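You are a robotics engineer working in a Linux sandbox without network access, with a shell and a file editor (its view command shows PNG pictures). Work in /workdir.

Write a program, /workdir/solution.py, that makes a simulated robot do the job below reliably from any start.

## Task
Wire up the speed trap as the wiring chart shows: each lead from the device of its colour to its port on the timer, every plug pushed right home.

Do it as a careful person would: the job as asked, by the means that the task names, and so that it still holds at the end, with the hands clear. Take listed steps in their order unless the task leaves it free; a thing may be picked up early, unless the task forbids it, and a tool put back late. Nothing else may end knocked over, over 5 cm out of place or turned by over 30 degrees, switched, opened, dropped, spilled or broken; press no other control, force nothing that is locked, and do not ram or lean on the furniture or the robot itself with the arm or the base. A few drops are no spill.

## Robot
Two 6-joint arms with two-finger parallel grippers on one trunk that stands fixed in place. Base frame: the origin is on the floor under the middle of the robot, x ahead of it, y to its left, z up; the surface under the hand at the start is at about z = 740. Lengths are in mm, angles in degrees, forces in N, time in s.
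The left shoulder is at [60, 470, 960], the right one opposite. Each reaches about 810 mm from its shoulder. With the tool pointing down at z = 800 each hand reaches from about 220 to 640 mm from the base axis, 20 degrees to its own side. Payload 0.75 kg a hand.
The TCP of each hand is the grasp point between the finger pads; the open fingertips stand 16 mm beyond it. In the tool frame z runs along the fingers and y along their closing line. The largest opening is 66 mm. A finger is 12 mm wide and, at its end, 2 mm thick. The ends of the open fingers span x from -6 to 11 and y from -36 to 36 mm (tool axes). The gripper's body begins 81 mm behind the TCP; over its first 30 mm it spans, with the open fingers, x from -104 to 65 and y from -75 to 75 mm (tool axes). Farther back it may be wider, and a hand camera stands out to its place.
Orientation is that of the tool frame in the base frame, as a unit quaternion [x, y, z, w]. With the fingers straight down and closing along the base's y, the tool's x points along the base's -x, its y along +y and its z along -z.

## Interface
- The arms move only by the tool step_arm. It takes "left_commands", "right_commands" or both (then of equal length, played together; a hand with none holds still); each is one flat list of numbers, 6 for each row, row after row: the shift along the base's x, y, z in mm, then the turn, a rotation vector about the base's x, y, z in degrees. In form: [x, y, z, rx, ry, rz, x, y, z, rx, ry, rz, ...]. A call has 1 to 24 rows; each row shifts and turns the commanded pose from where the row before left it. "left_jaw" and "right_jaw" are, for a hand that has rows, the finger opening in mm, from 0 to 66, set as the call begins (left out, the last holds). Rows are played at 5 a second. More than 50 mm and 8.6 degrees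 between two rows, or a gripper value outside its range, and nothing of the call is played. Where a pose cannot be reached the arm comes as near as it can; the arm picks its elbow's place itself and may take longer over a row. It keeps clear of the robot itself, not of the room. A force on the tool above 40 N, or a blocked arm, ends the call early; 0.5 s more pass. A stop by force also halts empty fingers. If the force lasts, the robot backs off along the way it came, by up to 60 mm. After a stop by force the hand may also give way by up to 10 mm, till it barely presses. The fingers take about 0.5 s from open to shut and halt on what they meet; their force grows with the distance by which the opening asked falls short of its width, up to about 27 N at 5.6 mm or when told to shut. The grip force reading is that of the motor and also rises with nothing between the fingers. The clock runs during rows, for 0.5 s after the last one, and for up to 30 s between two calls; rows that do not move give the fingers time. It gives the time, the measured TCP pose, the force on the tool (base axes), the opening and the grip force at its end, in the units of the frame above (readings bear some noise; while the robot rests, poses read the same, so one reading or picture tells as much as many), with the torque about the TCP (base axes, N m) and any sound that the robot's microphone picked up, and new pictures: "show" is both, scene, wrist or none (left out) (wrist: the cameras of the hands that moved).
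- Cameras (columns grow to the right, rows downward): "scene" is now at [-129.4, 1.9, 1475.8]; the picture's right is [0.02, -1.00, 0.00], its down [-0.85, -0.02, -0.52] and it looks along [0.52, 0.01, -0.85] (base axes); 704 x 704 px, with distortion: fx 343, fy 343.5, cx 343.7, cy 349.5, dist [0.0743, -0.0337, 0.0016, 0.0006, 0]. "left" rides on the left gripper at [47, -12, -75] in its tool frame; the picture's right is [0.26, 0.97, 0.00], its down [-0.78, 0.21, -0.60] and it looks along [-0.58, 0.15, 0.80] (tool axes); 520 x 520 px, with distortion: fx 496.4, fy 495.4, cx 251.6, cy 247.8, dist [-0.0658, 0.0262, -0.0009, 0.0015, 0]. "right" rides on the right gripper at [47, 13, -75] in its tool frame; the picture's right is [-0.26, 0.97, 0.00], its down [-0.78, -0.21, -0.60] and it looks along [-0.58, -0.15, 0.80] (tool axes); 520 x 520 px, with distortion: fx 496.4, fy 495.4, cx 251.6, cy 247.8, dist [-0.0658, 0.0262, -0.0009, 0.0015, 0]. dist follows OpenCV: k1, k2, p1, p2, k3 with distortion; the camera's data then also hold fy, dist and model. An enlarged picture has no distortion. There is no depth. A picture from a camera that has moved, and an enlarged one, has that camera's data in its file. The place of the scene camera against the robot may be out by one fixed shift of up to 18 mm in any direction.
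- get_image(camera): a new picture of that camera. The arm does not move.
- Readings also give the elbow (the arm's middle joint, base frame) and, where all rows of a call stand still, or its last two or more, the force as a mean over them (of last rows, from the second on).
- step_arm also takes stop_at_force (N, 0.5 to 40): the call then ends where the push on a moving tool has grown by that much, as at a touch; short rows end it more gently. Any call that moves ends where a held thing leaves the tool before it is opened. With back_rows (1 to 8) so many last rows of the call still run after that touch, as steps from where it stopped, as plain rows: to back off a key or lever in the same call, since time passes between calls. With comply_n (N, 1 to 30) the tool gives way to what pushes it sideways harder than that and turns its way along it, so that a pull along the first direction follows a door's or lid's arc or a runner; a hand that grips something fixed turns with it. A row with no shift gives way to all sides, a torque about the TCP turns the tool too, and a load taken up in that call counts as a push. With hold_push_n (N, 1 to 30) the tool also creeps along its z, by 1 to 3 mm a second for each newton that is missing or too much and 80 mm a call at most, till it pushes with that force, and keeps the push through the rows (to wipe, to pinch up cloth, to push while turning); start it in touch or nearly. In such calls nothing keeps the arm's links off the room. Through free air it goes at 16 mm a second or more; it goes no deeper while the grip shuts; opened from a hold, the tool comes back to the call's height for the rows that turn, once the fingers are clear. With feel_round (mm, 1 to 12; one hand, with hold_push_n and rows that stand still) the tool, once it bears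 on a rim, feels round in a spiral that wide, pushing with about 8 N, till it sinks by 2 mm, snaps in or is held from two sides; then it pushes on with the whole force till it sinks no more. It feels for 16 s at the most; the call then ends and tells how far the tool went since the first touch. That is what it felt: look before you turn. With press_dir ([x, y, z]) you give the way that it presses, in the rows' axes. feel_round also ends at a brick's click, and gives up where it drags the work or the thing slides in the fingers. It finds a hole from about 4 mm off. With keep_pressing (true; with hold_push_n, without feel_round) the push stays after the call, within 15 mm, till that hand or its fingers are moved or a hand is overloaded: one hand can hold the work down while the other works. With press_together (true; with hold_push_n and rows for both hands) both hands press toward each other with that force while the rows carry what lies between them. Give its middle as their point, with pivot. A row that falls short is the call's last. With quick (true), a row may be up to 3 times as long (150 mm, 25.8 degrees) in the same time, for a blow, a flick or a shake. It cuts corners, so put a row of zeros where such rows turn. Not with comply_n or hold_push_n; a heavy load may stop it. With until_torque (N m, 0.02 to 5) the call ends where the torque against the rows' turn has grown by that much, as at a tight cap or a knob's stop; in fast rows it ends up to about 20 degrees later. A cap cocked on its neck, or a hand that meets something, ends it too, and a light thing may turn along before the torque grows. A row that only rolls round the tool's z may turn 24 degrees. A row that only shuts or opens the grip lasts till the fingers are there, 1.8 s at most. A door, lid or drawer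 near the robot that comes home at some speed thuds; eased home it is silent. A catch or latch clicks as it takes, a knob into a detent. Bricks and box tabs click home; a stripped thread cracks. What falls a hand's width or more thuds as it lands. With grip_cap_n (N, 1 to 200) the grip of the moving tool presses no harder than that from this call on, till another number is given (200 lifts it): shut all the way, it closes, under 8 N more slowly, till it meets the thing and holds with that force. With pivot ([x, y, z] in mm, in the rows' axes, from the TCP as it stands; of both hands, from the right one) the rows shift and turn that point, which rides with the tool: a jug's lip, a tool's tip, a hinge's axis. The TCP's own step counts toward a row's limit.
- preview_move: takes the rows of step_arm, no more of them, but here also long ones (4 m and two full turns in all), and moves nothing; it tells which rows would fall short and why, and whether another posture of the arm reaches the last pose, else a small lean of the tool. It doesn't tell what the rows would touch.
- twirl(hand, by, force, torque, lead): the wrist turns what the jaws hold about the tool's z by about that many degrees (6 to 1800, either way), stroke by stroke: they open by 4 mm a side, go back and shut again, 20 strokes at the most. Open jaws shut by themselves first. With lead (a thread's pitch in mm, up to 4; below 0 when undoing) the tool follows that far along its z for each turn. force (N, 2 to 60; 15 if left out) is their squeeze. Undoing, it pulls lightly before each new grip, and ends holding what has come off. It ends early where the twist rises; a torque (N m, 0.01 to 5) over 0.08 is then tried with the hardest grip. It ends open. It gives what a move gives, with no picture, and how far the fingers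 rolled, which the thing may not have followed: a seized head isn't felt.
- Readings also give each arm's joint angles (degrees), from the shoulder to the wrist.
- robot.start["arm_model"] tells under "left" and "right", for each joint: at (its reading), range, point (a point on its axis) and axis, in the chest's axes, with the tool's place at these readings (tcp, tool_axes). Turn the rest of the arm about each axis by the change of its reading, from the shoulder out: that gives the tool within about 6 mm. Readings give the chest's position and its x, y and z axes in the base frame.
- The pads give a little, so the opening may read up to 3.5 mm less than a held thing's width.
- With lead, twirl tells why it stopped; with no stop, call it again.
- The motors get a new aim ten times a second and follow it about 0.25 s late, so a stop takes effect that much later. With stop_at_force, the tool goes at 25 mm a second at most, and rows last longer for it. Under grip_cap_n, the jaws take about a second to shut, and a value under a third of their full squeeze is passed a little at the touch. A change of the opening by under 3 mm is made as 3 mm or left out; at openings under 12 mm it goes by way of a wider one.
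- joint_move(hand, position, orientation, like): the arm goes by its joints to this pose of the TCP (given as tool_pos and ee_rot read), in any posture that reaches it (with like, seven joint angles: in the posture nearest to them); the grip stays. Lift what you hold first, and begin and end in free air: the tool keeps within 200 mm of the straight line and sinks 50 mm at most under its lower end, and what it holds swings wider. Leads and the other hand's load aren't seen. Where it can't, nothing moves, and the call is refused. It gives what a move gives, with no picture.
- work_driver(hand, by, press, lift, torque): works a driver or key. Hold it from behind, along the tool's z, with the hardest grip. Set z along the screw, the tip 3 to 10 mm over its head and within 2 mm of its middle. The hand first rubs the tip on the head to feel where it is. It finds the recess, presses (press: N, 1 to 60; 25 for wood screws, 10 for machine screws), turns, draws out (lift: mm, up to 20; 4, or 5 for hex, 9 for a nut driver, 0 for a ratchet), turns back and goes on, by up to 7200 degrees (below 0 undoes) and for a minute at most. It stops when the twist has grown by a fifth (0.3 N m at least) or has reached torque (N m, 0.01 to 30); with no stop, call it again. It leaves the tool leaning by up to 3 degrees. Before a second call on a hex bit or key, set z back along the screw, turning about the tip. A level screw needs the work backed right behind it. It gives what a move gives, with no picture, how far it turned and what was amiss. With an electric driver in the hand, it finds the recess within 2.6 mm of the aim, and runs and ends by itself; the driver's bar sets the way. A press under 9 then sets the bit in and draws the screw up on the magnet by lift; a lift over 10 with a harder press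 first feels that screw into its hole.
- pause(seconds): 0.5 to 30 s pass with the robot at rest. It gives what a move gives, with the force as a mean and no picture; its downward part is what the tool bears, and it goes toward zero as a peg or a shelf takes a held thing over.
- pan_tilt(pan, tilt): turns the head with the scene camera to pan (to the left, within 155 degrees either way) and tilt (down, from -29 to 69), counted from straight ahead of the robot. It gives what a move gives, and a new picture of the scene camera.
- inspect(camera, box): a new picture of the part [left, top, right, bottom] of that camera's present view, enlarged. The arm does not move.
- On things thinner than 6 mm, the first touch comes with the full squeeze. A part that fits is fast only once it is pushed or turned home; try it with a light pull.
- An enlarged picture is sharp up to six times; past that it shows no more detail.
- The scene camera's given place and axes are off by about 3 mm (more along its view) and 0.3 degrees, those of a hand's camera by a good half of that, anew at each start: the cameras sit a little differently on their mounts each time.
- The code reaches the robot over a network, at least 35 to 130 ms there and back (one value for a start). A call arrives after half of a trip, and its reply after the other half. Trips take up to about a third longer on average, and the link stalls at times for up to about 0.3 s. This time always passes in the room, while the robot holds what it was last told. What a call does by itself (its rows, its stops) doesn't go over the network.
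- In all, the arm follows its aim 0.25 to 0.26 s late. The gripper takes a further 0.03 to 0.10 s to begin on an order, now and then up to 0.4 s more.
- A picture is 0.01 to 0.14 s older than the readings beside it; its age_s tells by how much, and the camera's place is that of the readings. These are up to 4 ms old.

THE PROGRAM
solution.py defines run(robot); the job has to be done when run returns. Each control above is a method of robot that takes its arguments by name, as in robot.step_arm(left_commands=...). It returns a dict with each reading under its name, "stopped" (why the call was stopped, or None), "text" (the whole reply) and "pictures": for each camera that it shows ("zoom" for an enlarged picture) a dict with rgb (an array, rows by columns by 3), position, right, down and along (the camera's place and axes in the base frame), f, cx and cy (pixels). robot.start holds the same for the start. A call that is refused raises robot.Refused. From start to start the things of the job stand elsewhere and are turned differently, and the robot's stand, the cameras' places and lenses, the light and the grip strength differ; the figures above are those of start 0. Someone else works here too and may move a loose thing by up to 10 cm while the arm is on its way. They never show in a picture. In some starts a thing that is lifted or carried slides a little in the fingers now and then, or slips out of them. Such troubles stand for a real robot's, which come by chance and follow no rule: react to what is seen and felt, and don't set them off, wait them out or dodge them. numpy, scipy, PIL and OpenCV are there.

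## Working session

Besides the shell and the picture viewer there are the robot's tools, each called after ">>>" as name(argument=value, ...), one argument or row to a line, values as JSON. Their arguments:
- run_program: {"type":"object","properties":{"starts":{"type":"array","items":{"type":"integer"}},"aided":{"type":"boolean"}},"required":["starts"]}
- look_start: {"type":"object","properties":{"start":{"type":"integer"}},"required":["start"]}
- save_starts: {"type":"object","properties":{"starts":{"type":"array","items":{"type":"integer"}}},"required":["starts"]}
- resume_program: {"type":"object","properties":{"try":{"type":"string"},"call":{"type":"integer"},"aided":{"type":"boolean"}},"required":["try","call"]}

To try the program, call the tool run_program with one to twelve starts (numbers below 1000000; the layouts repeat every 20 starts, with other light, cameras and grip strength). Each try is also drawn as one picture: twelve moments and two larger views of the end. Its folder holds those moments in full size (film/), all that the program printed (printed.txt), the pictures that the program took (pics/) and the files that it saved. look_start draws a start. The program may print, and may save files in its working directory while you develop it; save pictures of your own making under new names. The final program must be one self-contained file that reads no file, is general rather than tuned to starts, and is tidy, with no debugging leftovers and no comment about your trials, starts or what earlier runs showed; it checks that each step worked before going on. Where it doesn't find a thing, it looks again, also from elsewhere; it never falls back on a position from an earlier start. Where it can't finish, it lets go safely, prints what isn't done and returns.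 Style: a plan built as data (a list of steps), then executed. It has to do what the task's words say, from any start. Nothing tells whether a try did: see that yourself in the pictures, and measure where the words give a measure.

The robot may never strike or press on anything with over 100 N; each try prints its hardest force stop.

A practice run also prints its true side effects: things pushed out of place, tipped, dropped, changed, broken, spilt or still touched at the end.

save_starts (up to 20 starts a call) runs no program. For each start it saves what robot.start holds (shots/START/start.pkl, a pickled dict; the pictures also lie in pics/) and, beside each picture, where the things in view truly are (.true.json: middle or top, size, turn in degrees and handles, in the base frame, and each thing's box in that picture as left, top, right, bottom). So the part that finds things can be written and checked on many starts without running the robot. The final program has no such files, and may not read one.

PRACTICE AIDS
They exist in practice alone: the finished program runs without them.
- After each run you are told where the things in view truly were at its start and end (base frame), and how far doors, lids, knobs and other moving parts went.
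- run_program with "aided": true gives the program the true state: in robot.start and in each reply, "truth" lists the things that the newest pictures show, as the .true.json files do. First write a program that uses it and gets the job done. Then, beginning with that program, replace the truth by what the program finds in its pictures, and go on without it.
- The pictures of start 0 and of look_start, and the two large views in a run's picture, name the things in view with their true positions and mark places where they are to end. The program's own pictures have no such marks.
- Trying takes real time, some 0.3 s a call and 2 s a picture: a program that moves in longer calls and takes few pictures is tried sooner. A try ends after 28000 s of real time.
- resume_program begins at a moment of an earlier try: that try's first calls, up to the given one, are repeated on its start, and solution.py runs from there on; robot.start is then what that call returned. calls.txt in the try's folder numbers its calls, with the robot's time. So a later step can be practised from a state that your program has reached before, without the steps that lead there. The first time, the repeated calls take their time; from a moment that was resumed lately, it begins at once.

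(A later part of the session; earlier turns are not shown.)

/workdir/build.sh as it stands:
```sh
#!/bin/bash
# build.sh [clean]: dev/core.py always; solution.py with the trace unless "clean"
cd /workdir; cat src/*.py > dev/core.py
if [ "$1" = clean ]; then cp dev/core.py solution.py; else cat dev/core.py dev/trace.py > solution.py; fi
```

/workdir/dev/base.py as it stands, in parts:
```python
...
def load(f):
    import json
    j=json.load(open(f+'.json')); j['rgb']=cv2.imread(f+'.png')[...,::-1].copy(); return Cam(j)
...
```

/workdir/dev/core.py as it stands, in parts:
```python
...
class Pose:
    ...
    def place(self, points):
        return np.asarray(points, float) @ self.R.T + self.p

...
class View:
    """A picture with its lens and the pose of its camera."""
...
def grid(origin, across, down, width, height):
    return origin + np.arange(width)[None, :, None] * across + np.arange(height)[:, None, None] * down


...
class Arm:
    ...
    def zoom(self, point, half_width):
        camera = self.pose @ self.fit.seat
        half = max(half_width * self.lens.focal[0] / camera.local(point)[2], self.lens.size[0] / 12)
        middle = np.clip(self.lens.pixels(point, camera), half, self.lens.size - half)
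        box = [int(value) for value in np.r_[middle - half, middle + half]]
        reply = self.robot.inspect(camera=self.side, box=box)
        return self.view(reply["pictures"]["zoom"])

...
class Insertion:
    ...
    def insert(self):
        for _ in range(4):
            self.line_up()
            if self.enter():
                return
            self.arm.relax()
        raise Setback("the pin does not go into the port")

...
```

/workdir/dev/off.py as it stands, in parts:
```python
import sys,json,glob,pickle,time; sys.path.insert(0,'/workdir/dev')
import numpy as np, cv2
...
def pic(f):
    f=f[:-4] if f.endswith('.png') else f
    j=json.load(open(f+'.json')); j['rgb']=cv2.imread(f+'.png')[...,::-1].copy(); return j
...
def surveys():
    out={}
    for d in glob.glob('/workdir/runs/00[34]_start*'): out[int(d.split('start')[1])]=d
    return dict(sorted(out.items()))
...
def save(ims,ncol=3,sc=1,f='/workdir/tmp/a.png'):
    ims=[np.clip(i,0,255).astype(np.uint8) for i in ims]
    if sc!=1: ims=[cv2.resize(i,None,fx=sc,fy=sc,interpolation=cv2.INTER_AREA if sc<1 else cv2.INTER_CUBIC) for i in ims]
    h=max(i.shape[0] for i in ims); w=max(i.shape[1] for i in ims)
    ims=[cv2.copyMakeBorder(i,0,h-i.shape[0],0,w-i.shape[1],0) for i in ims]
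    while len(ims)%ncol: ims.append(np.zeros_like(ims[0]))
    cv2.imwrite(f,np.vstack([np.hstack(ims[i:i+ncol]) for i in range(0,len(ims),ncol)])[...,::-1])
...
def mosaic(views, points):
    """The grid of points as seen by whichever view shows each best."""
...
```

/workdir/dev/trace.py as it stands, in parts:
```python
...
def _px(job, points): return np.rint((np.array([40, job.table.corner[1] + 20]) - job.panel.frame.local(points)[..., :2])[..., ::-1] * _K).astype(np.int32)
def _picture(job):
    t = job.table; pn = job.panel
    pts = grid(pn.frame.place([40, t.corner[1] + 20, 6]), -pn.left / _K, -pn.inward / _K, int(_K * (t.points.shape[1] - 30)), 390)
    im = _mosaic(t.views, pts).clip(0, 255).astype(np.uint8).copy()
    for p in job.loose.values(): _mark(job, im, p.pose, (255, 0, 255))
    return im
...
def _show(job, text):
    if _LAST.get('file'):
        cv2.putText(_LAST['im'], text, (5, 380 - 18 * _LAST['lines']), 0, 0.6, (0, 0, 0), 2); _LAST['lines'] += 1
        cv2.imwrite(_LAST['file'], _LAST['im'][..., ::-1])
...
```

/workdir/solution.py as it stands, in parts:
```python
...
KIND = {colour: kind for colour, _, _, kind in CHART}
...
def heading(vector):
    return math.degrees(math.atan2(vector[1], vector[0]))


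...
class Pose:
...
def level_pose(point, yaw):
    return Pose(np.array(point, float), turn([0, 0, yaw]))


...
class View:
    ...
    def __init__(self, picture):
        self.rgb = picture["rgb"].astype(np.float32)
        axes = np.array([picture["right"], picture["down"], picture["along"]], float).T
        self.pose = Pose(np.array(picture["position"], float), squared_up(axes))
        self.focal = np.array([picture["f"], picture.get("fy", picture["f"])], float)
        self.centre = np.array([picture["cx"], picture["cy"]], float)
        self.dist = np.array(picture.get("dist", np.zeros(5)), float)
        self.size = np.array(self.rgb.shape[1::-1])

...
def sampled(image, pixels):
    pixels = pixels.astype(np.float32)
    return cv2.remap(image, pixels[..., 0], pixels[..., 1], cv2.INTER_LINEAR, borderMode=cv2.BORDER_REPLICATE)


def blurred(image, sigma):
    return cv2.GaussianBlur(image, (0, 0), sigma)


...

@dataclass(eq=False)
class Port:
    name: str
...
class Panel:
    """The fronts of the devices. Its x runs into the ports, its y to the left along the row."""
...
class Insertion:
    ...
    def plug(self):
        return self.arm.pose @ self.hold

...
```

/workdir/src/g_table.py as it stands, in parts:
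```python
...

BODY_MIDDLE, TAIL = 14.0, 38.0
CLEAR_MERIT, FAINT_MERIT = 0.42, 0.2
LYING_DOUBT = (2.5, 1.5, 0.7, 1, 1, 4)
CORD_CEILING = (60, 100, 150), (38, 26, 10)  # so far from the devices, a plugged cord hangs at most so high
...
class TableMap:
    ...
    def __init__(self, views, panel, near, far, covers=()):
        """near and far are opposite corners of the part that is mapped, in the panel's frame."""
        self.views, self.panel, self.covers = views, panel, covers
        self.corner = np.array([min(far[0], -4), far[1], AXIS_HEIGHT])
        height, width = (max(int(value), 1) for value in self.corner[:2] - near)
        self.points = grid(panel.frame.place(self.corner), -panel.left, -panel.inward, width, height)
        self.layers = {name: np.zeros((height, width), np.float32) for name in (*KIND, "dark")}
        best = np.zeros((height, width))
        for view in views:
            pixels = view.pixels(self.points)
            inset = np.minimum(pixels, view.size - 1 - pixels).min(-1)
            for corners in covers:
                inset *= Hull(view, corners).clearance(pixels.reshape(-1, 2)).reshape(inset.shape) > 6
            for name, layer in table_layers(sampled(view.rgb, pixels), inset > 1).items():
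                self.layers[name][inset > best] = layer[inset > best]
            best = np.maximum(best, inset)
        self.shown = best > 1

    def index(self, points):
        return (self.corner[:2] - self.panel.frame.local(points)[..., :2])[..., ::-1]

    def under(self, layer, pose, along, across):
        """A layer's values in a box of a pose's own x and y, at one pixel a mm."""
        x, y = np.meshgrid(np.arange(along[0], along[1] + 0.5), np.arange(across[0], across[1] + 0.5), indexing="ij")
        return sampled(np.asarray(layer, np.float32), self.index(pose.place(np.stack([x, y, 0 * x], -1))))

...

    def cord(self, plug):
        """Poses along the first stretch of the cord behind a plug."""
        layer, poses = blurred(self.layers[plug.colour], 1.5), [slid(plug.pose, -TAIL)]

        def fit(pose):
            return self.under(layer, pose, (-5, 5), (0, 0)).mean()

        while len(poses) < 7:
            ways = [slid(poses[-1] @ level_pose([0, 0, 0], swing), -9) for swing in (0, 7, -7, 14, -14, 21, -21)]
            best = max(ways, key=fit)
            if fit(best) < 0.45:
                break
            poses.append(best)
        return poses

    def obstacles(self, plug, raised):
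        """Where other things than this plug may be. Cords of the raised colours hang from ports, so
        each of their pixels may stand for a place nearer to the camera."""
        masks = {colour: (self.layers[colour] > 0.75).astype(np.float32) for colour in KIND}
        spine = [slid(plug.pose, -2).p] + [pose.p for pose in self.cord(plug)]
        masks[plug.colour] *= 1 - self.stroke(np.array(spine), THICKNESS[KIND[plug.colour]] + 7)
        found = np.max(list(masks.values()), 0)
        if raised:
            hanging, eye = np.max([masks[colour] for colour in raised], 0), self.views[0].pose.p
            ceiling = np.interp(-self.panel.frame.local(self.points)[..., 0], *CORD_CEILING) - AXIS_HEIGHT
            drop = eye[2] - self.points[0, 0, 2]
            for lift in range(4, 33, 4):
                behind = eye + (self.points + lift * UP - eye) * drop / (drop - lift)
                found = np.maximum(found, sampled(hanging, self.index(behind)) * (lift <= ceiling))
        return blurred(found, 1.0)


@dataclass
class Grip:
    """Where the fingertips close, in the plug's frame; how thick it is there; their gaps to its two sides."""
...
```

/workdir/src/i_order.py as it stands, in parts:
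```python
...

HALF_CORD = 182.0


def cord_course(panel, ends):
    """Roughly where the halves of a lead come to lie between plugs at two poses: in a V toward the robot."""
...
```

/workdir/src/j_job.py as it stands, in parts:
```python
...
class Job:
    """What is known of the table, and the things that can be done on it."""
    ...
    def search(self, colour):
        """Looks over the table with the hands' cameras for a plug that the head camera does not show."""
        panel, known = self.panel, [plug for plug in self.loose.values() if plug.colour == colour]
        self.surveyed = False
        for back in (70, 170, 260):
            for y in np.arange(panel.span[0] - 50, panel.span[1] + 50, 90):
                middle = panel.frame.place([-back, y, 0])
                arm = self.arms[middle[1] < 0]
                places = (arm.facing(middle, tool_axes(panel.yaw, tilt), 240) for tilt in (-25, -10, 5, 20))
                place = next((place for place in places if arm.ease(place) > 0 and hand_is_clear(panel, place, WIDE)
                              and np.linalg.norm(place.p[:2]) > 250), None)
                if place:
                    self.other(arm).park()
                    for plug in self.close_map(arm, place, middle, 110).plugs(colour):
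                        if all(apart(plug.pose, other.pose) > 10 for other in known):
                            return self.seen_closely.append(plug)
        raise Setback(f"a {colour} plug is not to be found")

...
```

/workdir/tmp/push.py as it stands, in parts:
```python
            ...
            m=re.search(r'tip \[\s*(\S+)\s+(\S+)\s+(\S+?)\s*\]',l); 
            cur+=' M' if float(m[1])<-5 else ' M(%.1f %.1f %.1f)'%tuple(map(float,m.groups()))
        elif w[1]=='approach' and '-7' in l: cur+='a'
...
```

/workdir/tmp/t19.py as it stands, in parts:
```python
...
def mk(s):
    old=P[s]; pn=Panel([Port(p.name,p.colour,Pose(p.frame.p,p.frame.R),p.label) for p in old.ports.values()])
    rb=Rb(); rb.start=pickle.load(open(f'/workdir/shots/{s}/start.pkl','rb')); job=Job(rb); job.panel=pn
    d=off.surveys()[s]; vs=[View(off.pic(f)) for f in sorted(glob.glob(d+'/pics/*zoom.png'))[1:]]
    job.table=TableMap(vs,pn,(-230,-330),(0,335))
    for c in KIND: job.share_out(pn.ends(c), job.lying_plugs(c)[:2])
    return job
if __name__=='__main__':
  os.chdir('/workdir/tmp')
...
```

View /workdir/tmp/b.png

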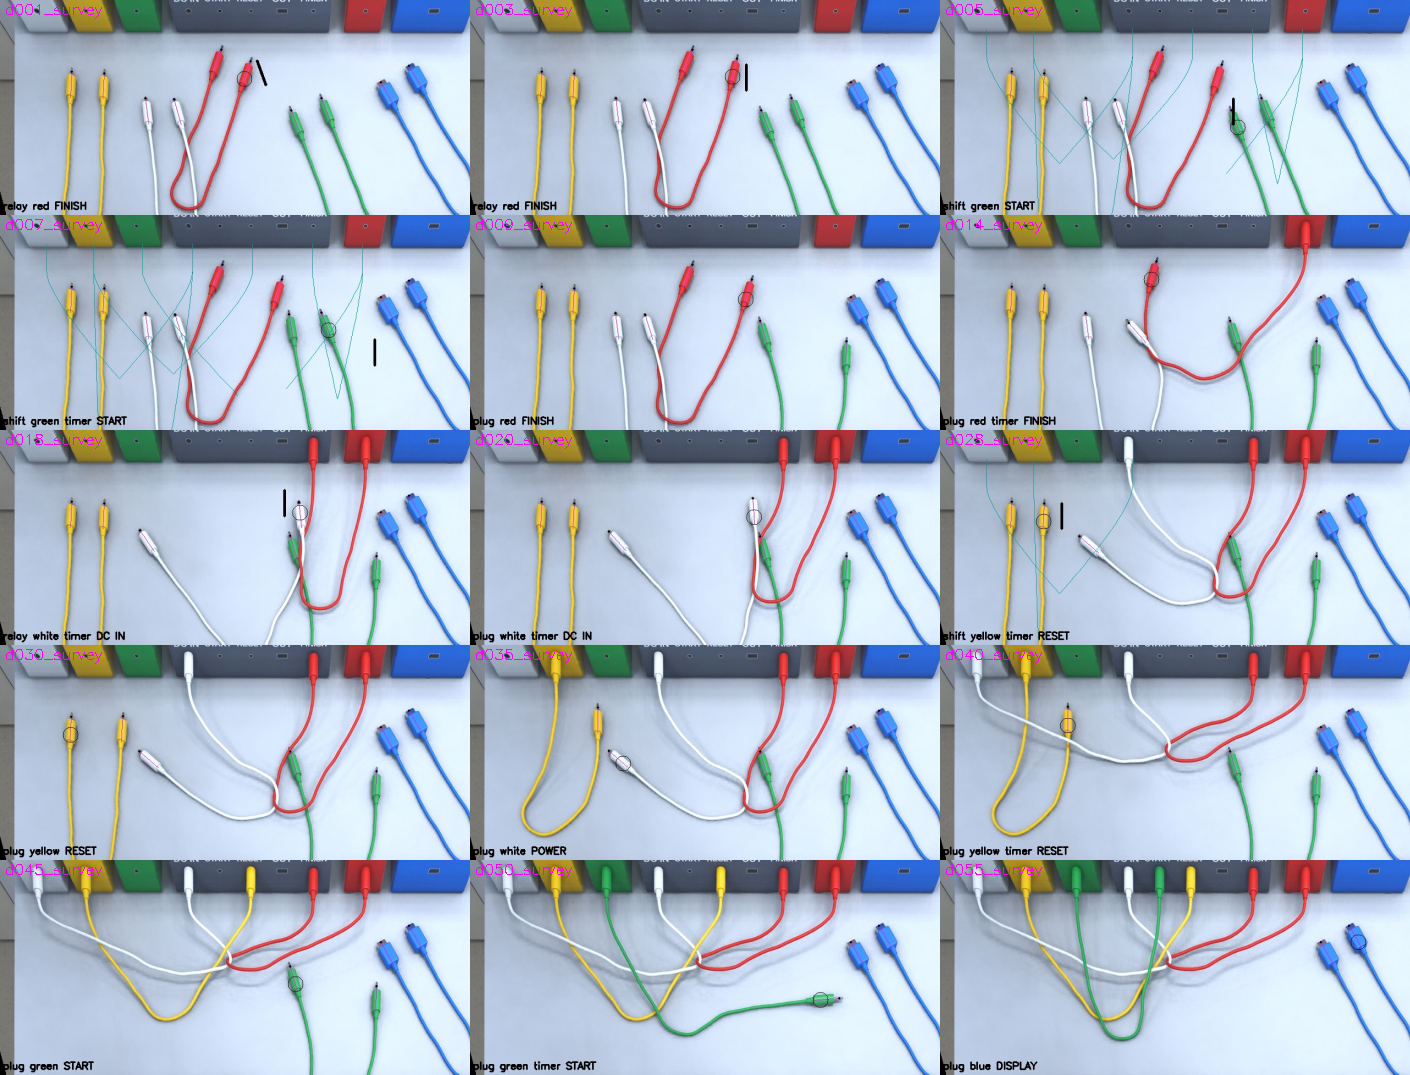

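View /workdir/tmp/a.png

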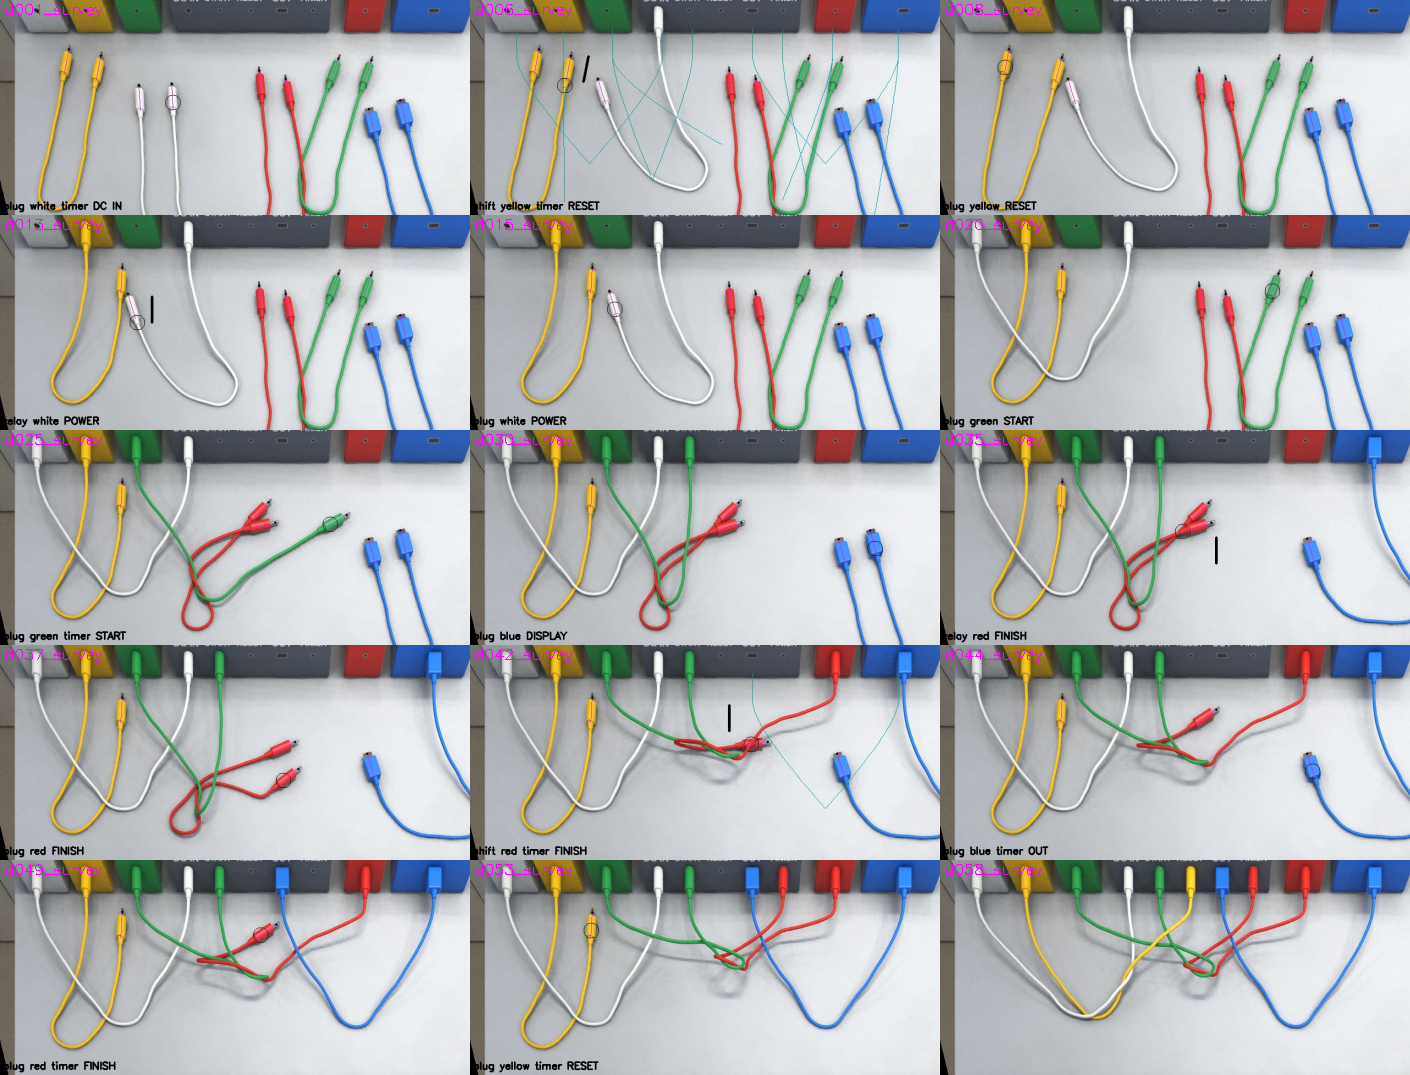

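```bash
cd /workdir && cat > tmp/t22.py <<'EOF'
import sys; sys.path.insert(0,'/workdir/tmp')
from t19 import *
import cv2
ims=[]
for s in map(int,sys.argv[1:]):
    job=mk(s); pn=job.panel; d=off.surveys()[s]
    vs=[View(off.pic(f)) for f in sorted(glob.glob(d+'/pics/*zoom.png'))]
    K=1.35
    pts=grid(pn.frame.place([-60,300,3]),-pn.left/K,-pn.inward/K,int(K*580),int(K*250))
    im0,_=off.mosaic(vs[:1],pts); im,sh=off.mosaic(vs[1:],pts); im[~sh]=im0[~sh]
    im=im.clip(0,255).astype(np.uint8).copy(); cv2.putText(im,str(s),(5,25),0,0.9,(0,0,0),2); ims.append(im)
off.save(ims,2,1)
EOF
python3 tmp/t22.py 0 1 2 3 4 5 6 7 8 9; cp tmp/a.png tmp/b.png; python3 tmp/t22.py 10 12 13 14 16 17 18 19
```

```text
(no output)
```

View /workdir/tmp/b.png

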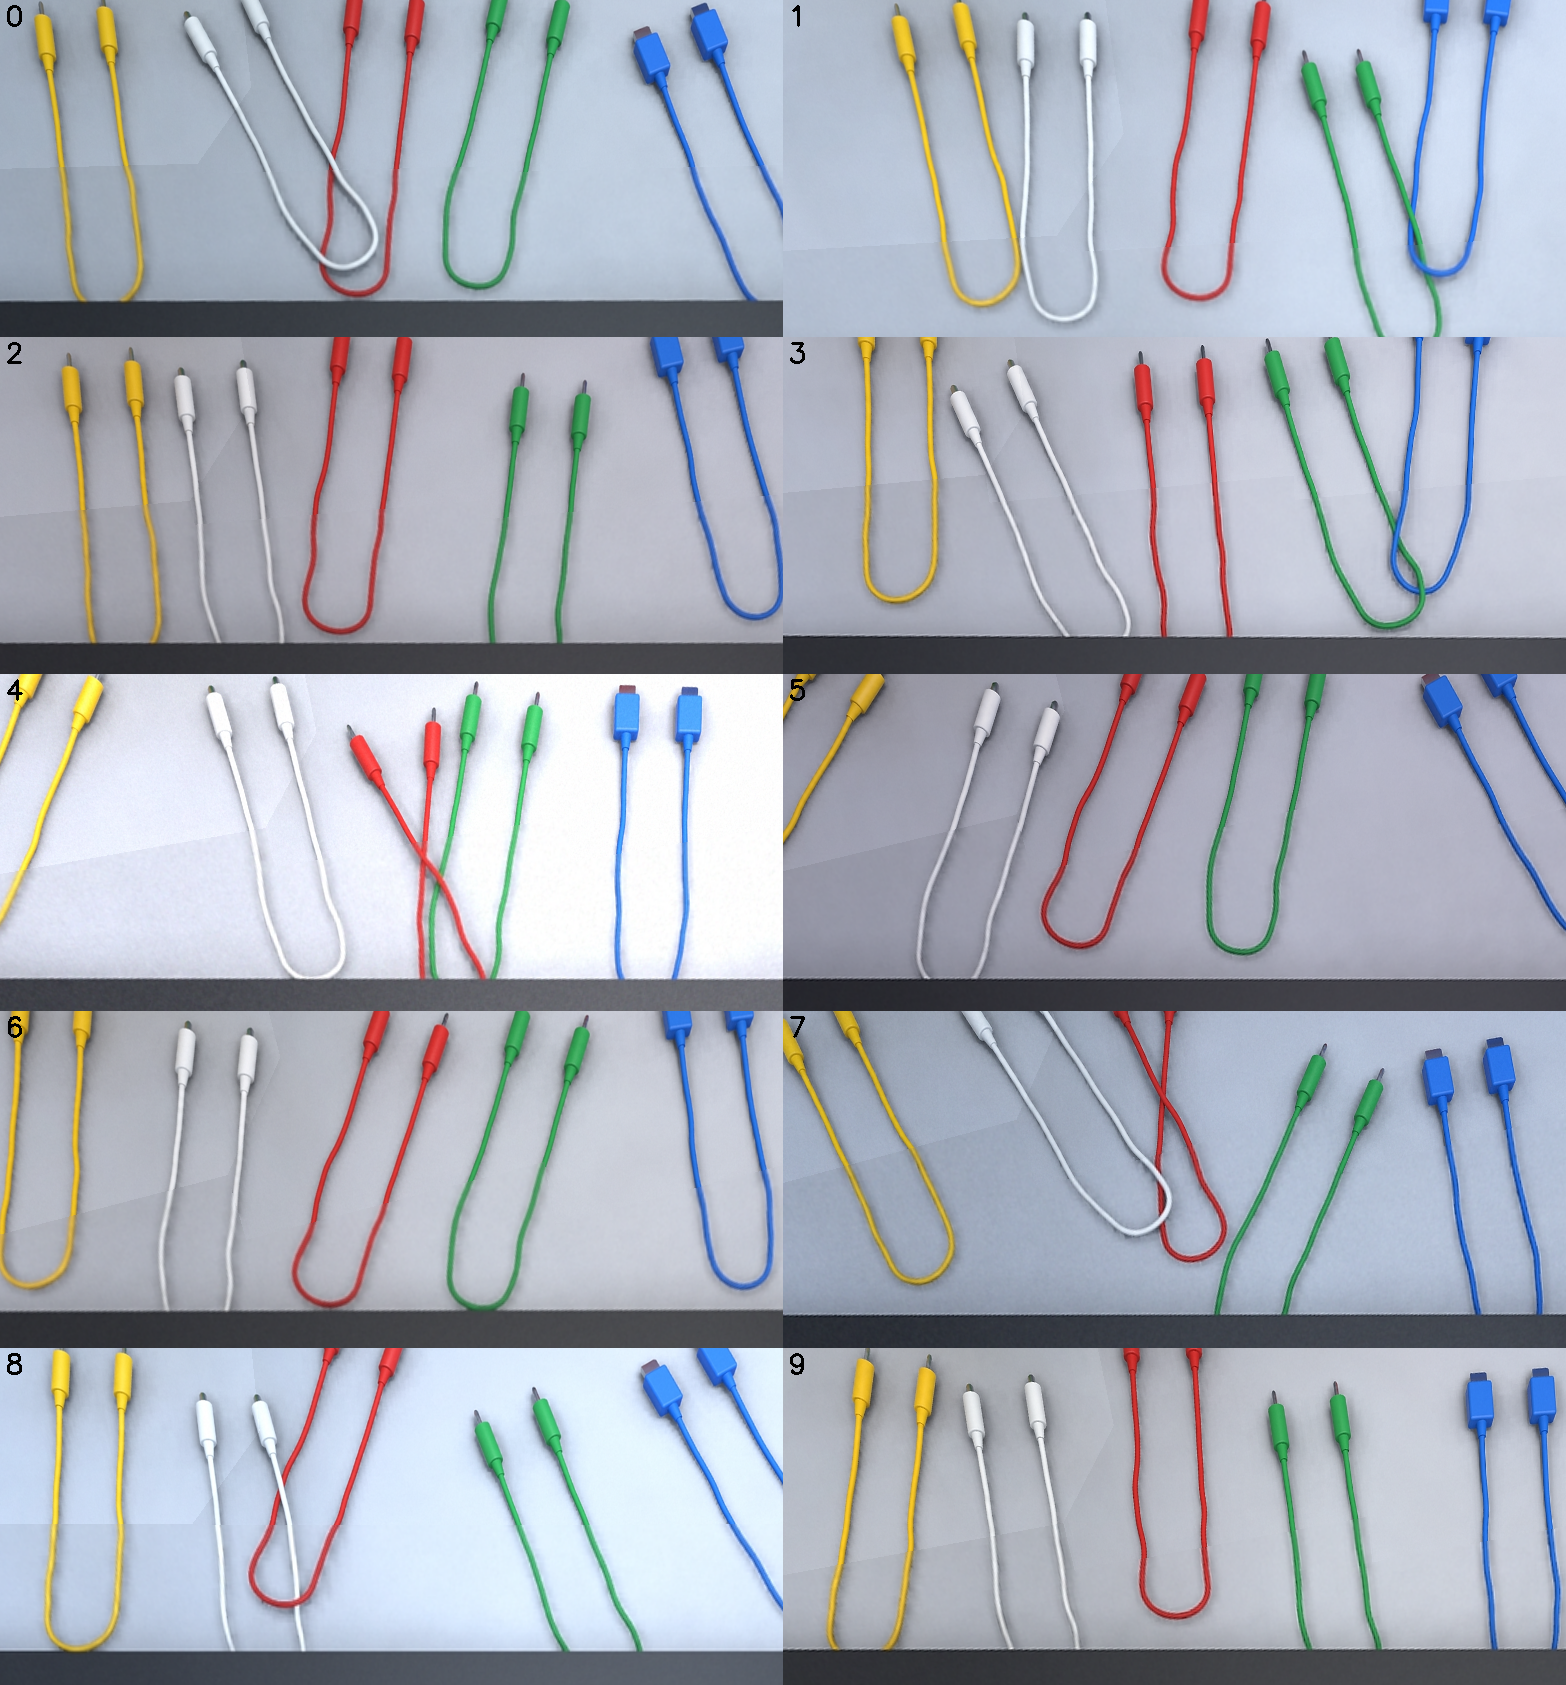

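View /workdir/tmp/a.png

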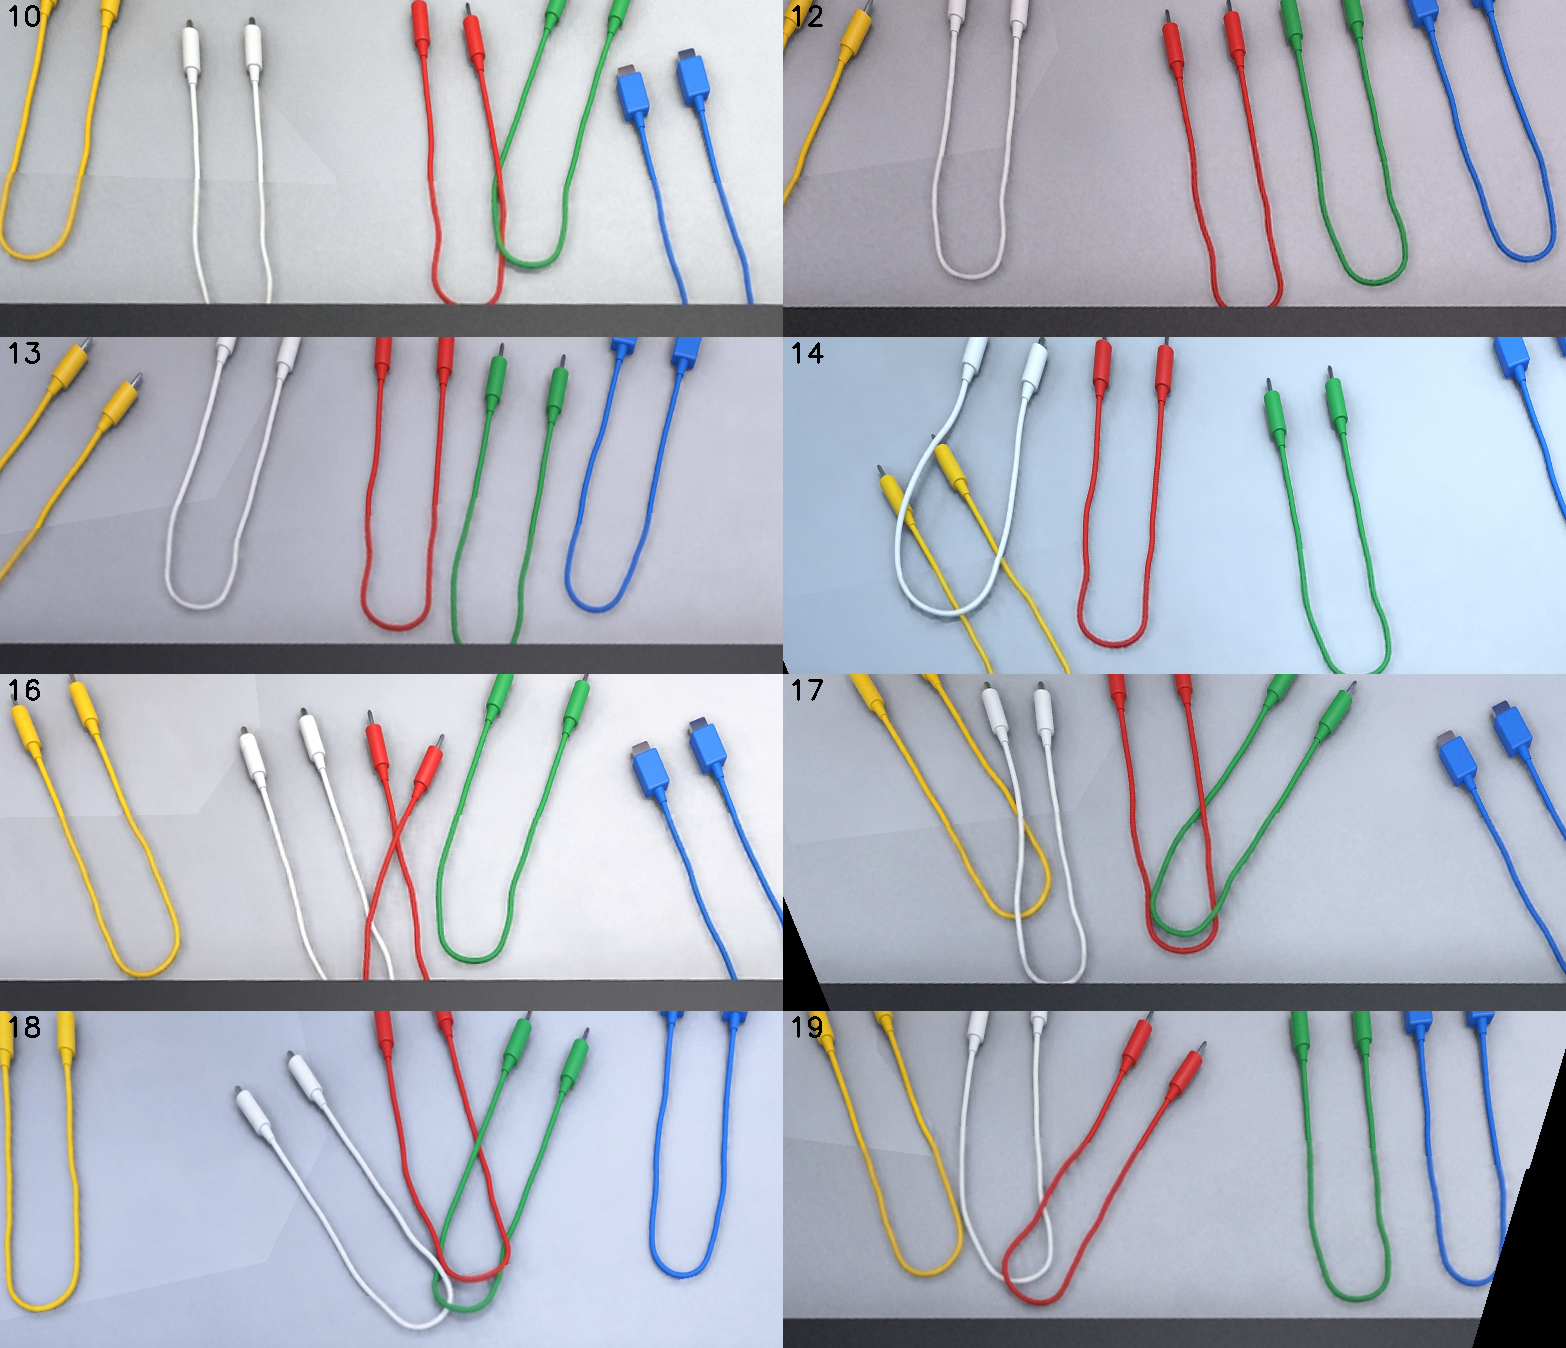

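```bash
cd /workdir; ls runs/025_start1/pics | head -30 | tr '\n' ' '; ls runs/025_start1/pics | wc -l; head -30 runs/025_start1/calls.txt | cut -c1-150; du -sh runs; df -h /workdir | tail -1
```

```text
000_left.json 000_left.png 000_right.json 000_right.png 000_scene.json 000_scene.png 004_scene.json 004_scene.png 005_zoom.json 005_zoom.png 006_zoom.json 006_zoom.png 007_zoom.json 007_zoom.png 009_left.json 009_left.png 013_right.json 013_right.png 016_zoom.json 016_zoom.png 017_zoom.json 017_zoom.png 018_zoom.json 018_zoom.png 021_left.json 021_left.png 033_right.json 033_right.png 037_left.json 037_left.png 370
1 2.6 s step_arm
2 5.2 s step_arm
3 5.2 s get_image
4 5.3 s inspect
5 5.4 s inspect
6 5.5 s inspect
7 9.4 s step_arm
8 9.4 s get_image
9 11.0 s step_arm
10 14.2 s step_arm
11 14.3 s get_image
12 17.5 s step_arm
13 17.6 s inspect
14 17.6 s inspect
15 17.7 s inspect
16 24.9 s step_arm
17 25.0 s get_image
18 27.1 s step_arm
19 28.7 s step_arm
20 29.9 s step_arm
21 31.7 s step_arm
22 32.6 s step_arm
23 34.2 s step_arm
24 36.0 s step_arm
25 37.6 s step_arm
26 41.3 s step_arm
27 41.4 s get_image
28 43.0 s step_arm
29 44.1 s step_arm
30 44.2 s get_image
1.6G	runs
/dev/vda        252G  3.2G   78G   4% /
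```

```bash
cd /workdir && python3 - <<'EOF'
p='src/g_table.py'; s=open(p).read()
old=s[s.index('    def cord(self, plug):'):s.index('    def obstacles(self, plug, raised):')]
new='''    def cord(self, plug):
        """Poses along the half of a lead that begins at this plug. It may pass under other leads."""
        hiding = np.max([self.layers[colour] for colour in KIND] + [~self.shown], 0)
        support = blurred(np.maximum(self.layers[plug.colour], 0.6 * hiding), 1.3)
        swings, yaw = np.array([0, 3, -3, 8, -8, 15, -15, 24, -24]), heading(plug.pose.R[:, 0])
        courses = np.array([[np.r_[plug.pose.place([-TAIL, y, 0]), yaw]] for y in (-2, -1, 0, 1, 2)])
        costs = np.zeros(len(courses))
        for _ in range(round(HALF_CORD / CORD_STEP)):
            parents, swing = np.repeat(np.arange(len(courses)), len(swings)), np.tile(swings, len(courses))
            yaws = np.radians(courses[parents, -1, 3] + swing)
            ends = courses[parents, -1] + np.c_[-CORD_STEP * np.c_[np.cos(yaws), np.sin(yaws)], 0 * yaws, swing]
            costs = costs[parents] + (swing / 40) ** 2 - sampled(support, self.index(ends[None, :, :3]))[0]
            order = np.argsort(costs)
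            kept = order[np.sort(np.unique(np.rint(ends[order] / [1.5, 1.5, 1, 8]), axis=0, return_index=True)[1])[:150]]
            courses, costs = np.concatenate([courses[parents[kept]], ends[kept, None]], 1), costs[kept]
        return [level_pose(step[:3], step[3]) for step in courses[0]]

    def crossings(self, plug):
        """Where other leads lie on a plug's cord: (colour, pose on the cord), from the plug on."""
        found = []
        for pose in self.cord(plug):
            for colour in KIND:
                if colour != plug.colour and self.under(self.thick[colour], pose, (0, CORD_STEP), (0, 0)).max() > 0.7:
                    found.append((colour, pose))
        return found

'''
s=s.replace(old,new)
s=s.replace("BODY_MIDDLE, TAIL = 14.0, 38.0\n","BODY_MIDDLE, TAIL = 14.0, 38.0\nHALF_CORD, CORD_STEP = 182.0, 5.0\n")
s=s.replace("        self.shown = best > 1\n","        self.shown = best > 1\n        self.thick = {colour: blurred(self.layers[colour], 1.2) for colour in KIND}\n        self.cord = lru_cache(maxsize=None)(self.cord)\n")
open(p,'w').write(s)
p='src/i_order.py'; s=open(p).read(); s=s.replace("HALF_CORD = 182.0\n\n\n",""); open(p,'w').write(s)
p='src/e_plug.py'; s=open(p).read(); s=s.replace("@dataclass\nclass Plug:","@dataclass(eq=False)\nclass Plug:"); open(p,'w').write(s)
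p='src/j_job.py'; s=open(p).read(); s=s.replace("self.arms[middle[1] < 0]","self.arms[int(middle[1] < 0)]"); open(p,'w').write(s)
EOF
./build.sh
cat > tmp/rp.py <<'EOF'
# replay surveys of a run offline
import sys,os; sys.path.insert(0,'/workdir/dev'); sys.path.insert(0,'/workdir')
import off, pickle, glob, time, json, numpy as np, cv2
from solution import *
import solution as S
S._log=lambda *a:None
S._save=lambda *a,**k:'x'
class Rb: pass
def triples(d):
    fs=[f for f in sorted(glob.glob(d+'/pics/*_zoom.json')) if json.load(open(f))['position'][2]>1300]
    fs=[f[:-5] for f in fs][3:]
    return [fs[i:i+3] for i in range(0,len(fs)-2,3)]
def job_of(d):
    s=int(d.rstrip('/').split('start')[1])%20
    rb=Rb(); rb.start=pickle.load(open(f'/workdir/shots/{s}/start.pkl','rb')); job=Job(rb)
    job.panel=Panel([Port(n,c,Pose(p,R),l) for n,c,p,R,l in pickle.load(open(d+'/panel.pkl','rb'))])
    job.park=lambda:None
    return job
def survey(job,tr):
    vs=[View(off.pic(f)) for f in tr]; job.scene_zoom=lambda *a,**k:vs.pop(0); job.surveyed=False; job.survey(); S._LAST['file']=None
def picture(job,label=''):
    im=S._picture(job)
    for p in job.loose.values():
        cv2.polylines(im,[S._px(job,np.array([q.p for q in job.table.cord(p)]))],False,(0,0,0),1)
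        for c,q in job.table.crossings(p): cv2.circle(im,S._px(job,q.p).tolist(),7,dict(white=(255,255,255),red=(255,0,0),green=(0,255,0),blue=(0,0,255),yellow=(255,255,0))[c],2)
    cv2.putText(im,label,(5,25),0,0.8,(0,0,0),2)
    return im
if __name__=='__main__':
    os.chdir('/workdir/tmp'); ims=[]
    for a in sys.argv[3:]:
        d,ks=a.split(':'); d=glob.glob('/workdir/runs/'+d.replace('_','_start'))[0]; job=job_of(d); T=triples(d)
        for k in map(int,ks.split(',')):
            t0=time.time(); survey(job,T[k]); t1=time.time(); ims.append(picture(job,a.split(':')[0]+' %d'%k)); print(a,k,'%.1f %.1f'%(t1-t0,time.time()-t1))
    off.save(ims,int(sys.argv[1]),float(sys.argv[2]))
EOF
sed -i 's/int(_K \* (t.points.shape\[1\] - 30)), 390)/int(_K * (t.points.shape[1] - 30)), 440)/; s/(5, 380 - 18/(5, 430 - 18/' dev/trace.py; ./build.sh
python3 tmp/rp.py 2 0.9 025_0:0 025_1:0 025_3:0 025_4:0 025_7:0 025_8:0 025_10:0 025_6:0
```

```text
025_0:0 0 4.8 0.5
025_1:0 0 4.8 0.6
025_3:0 0 5.2 0.7
025_4:0 0 5.1 0.6
025_7:0 0 4.9 0.5
025_8:0 0 5.2 0.7
025_10:0 0 5.2 0.6
025_6:0 0 5.2 0.7
```

View /workdir/tmp/a.png

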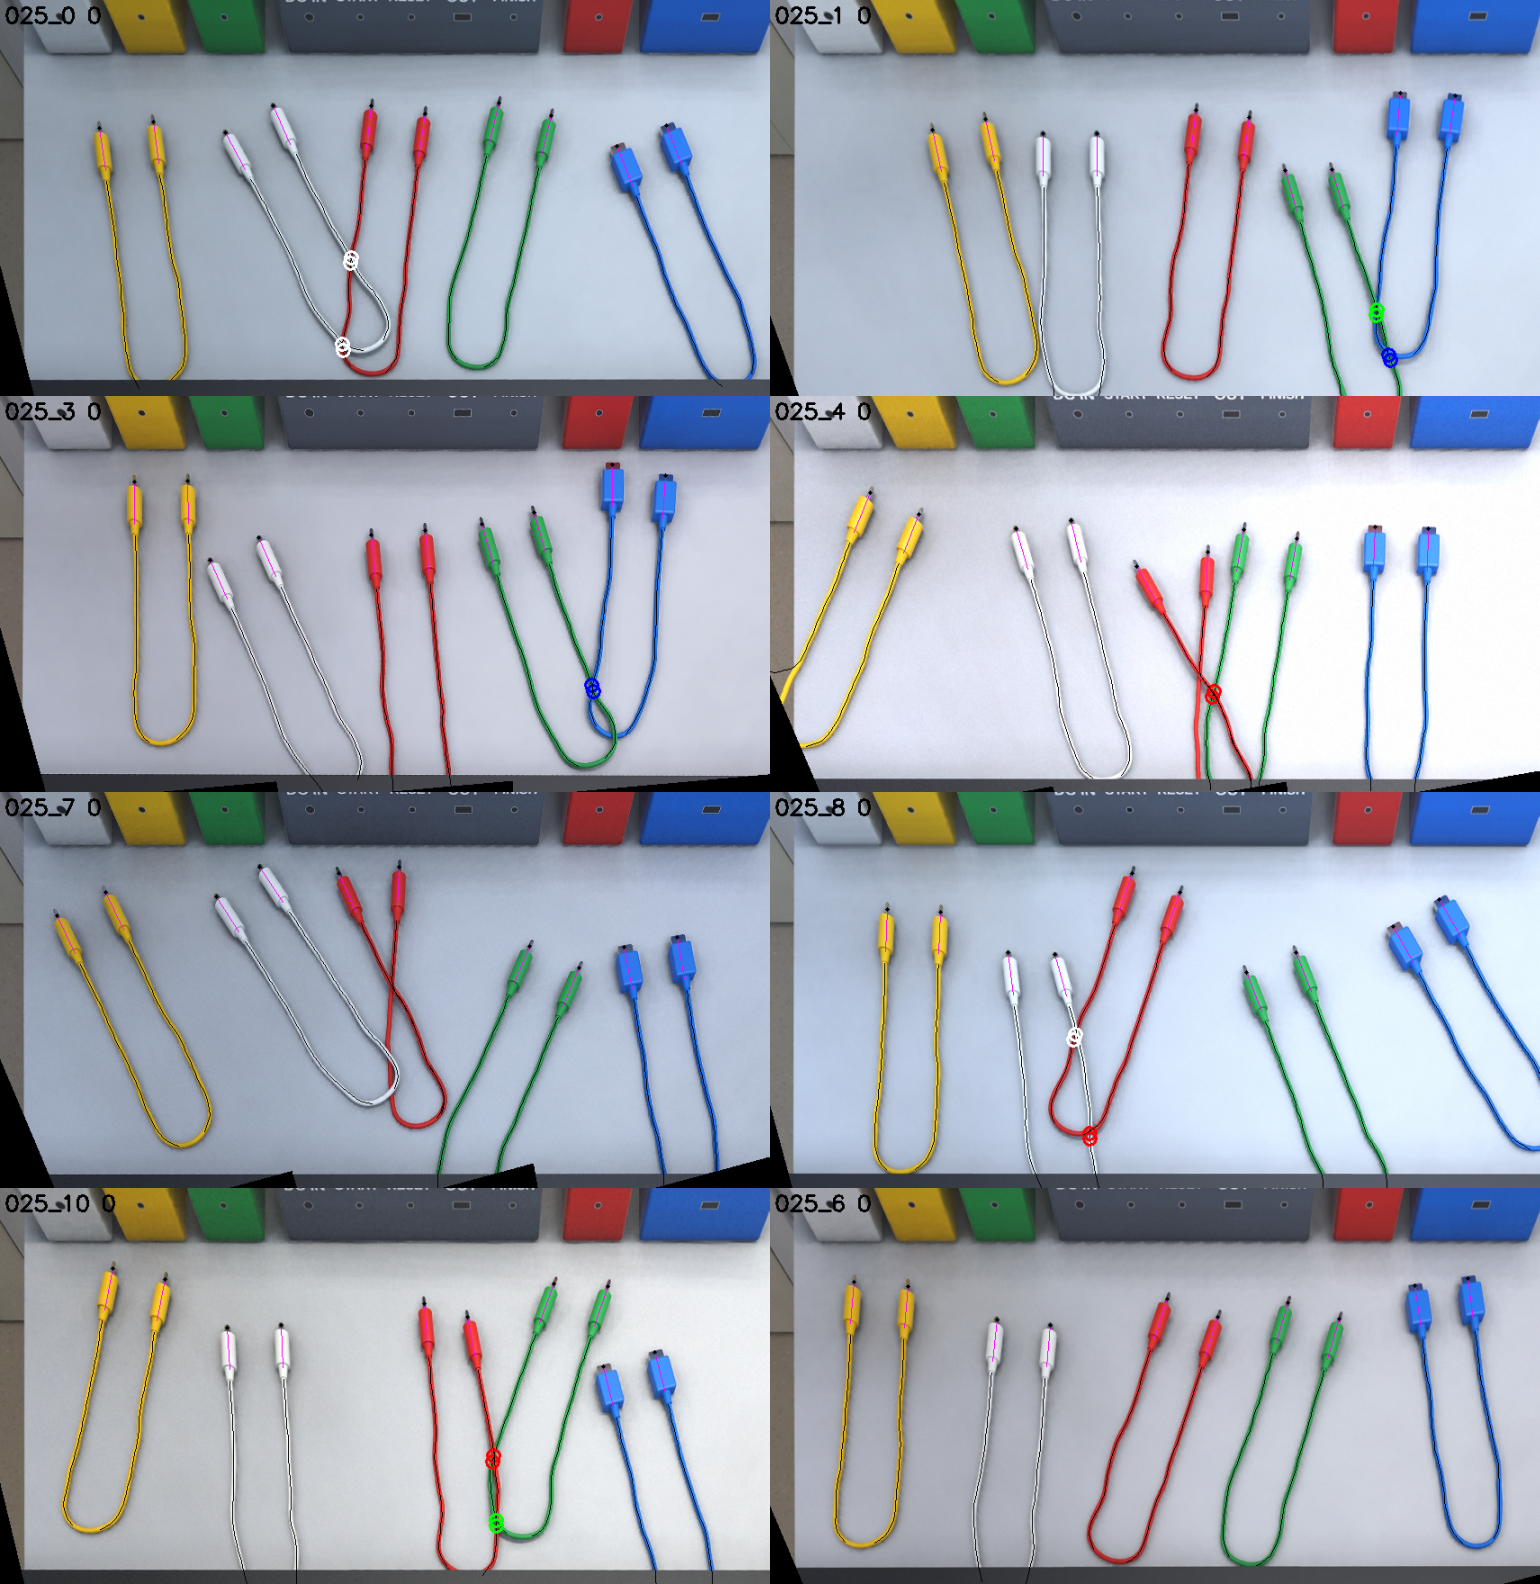

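```bash
cd /workdir && python3 - <<'EOF'
p='src/g_table.py'; s=open(p).read()
s=s.replace("support = blurred(np.maximum(self.layers[plug.colour], 0.6 * hiding), 1.3)","support = np.minimum(blurred(np.maximum(self.layers[plug.colour], 0.8 * hiding), 1.3), 0.85)")
s=s.replace("(swing / 40) ** 2 - sampled","np.abs(swing) / 45 + (swing / 40) ** 2 - sampled")
s=s.replace("range(round(HALF_CORD / CORD_STEP))","range(round((HALF_CORD + 30) / CORD_STEP))")
open(p,'w').write(s)
EOF
./build.sh
python3 tmp/rp.py 2 0.8 025_3:0,4,9 025_4:0 025_7:0 025_10:7,9 025_1:4,15,16
```

```text
025_3:0,4,9 0 4.8 0.6
025_3:0,4,9 4 3.8 0.5
025_3:0,4,9 9 3.3 0.4
025_4:0 0 4.6 0.7
025_7:0 0 4.6 0.7
025_10:7,9 7 3.2 0.4
025_10:7,9 9 3.5 0.3
025_1:4,15,16 4 3.8 0.5
025_1:4,15,16 15 2.0 0.2
025_1:4,15,16 16 2.0 0.2
```

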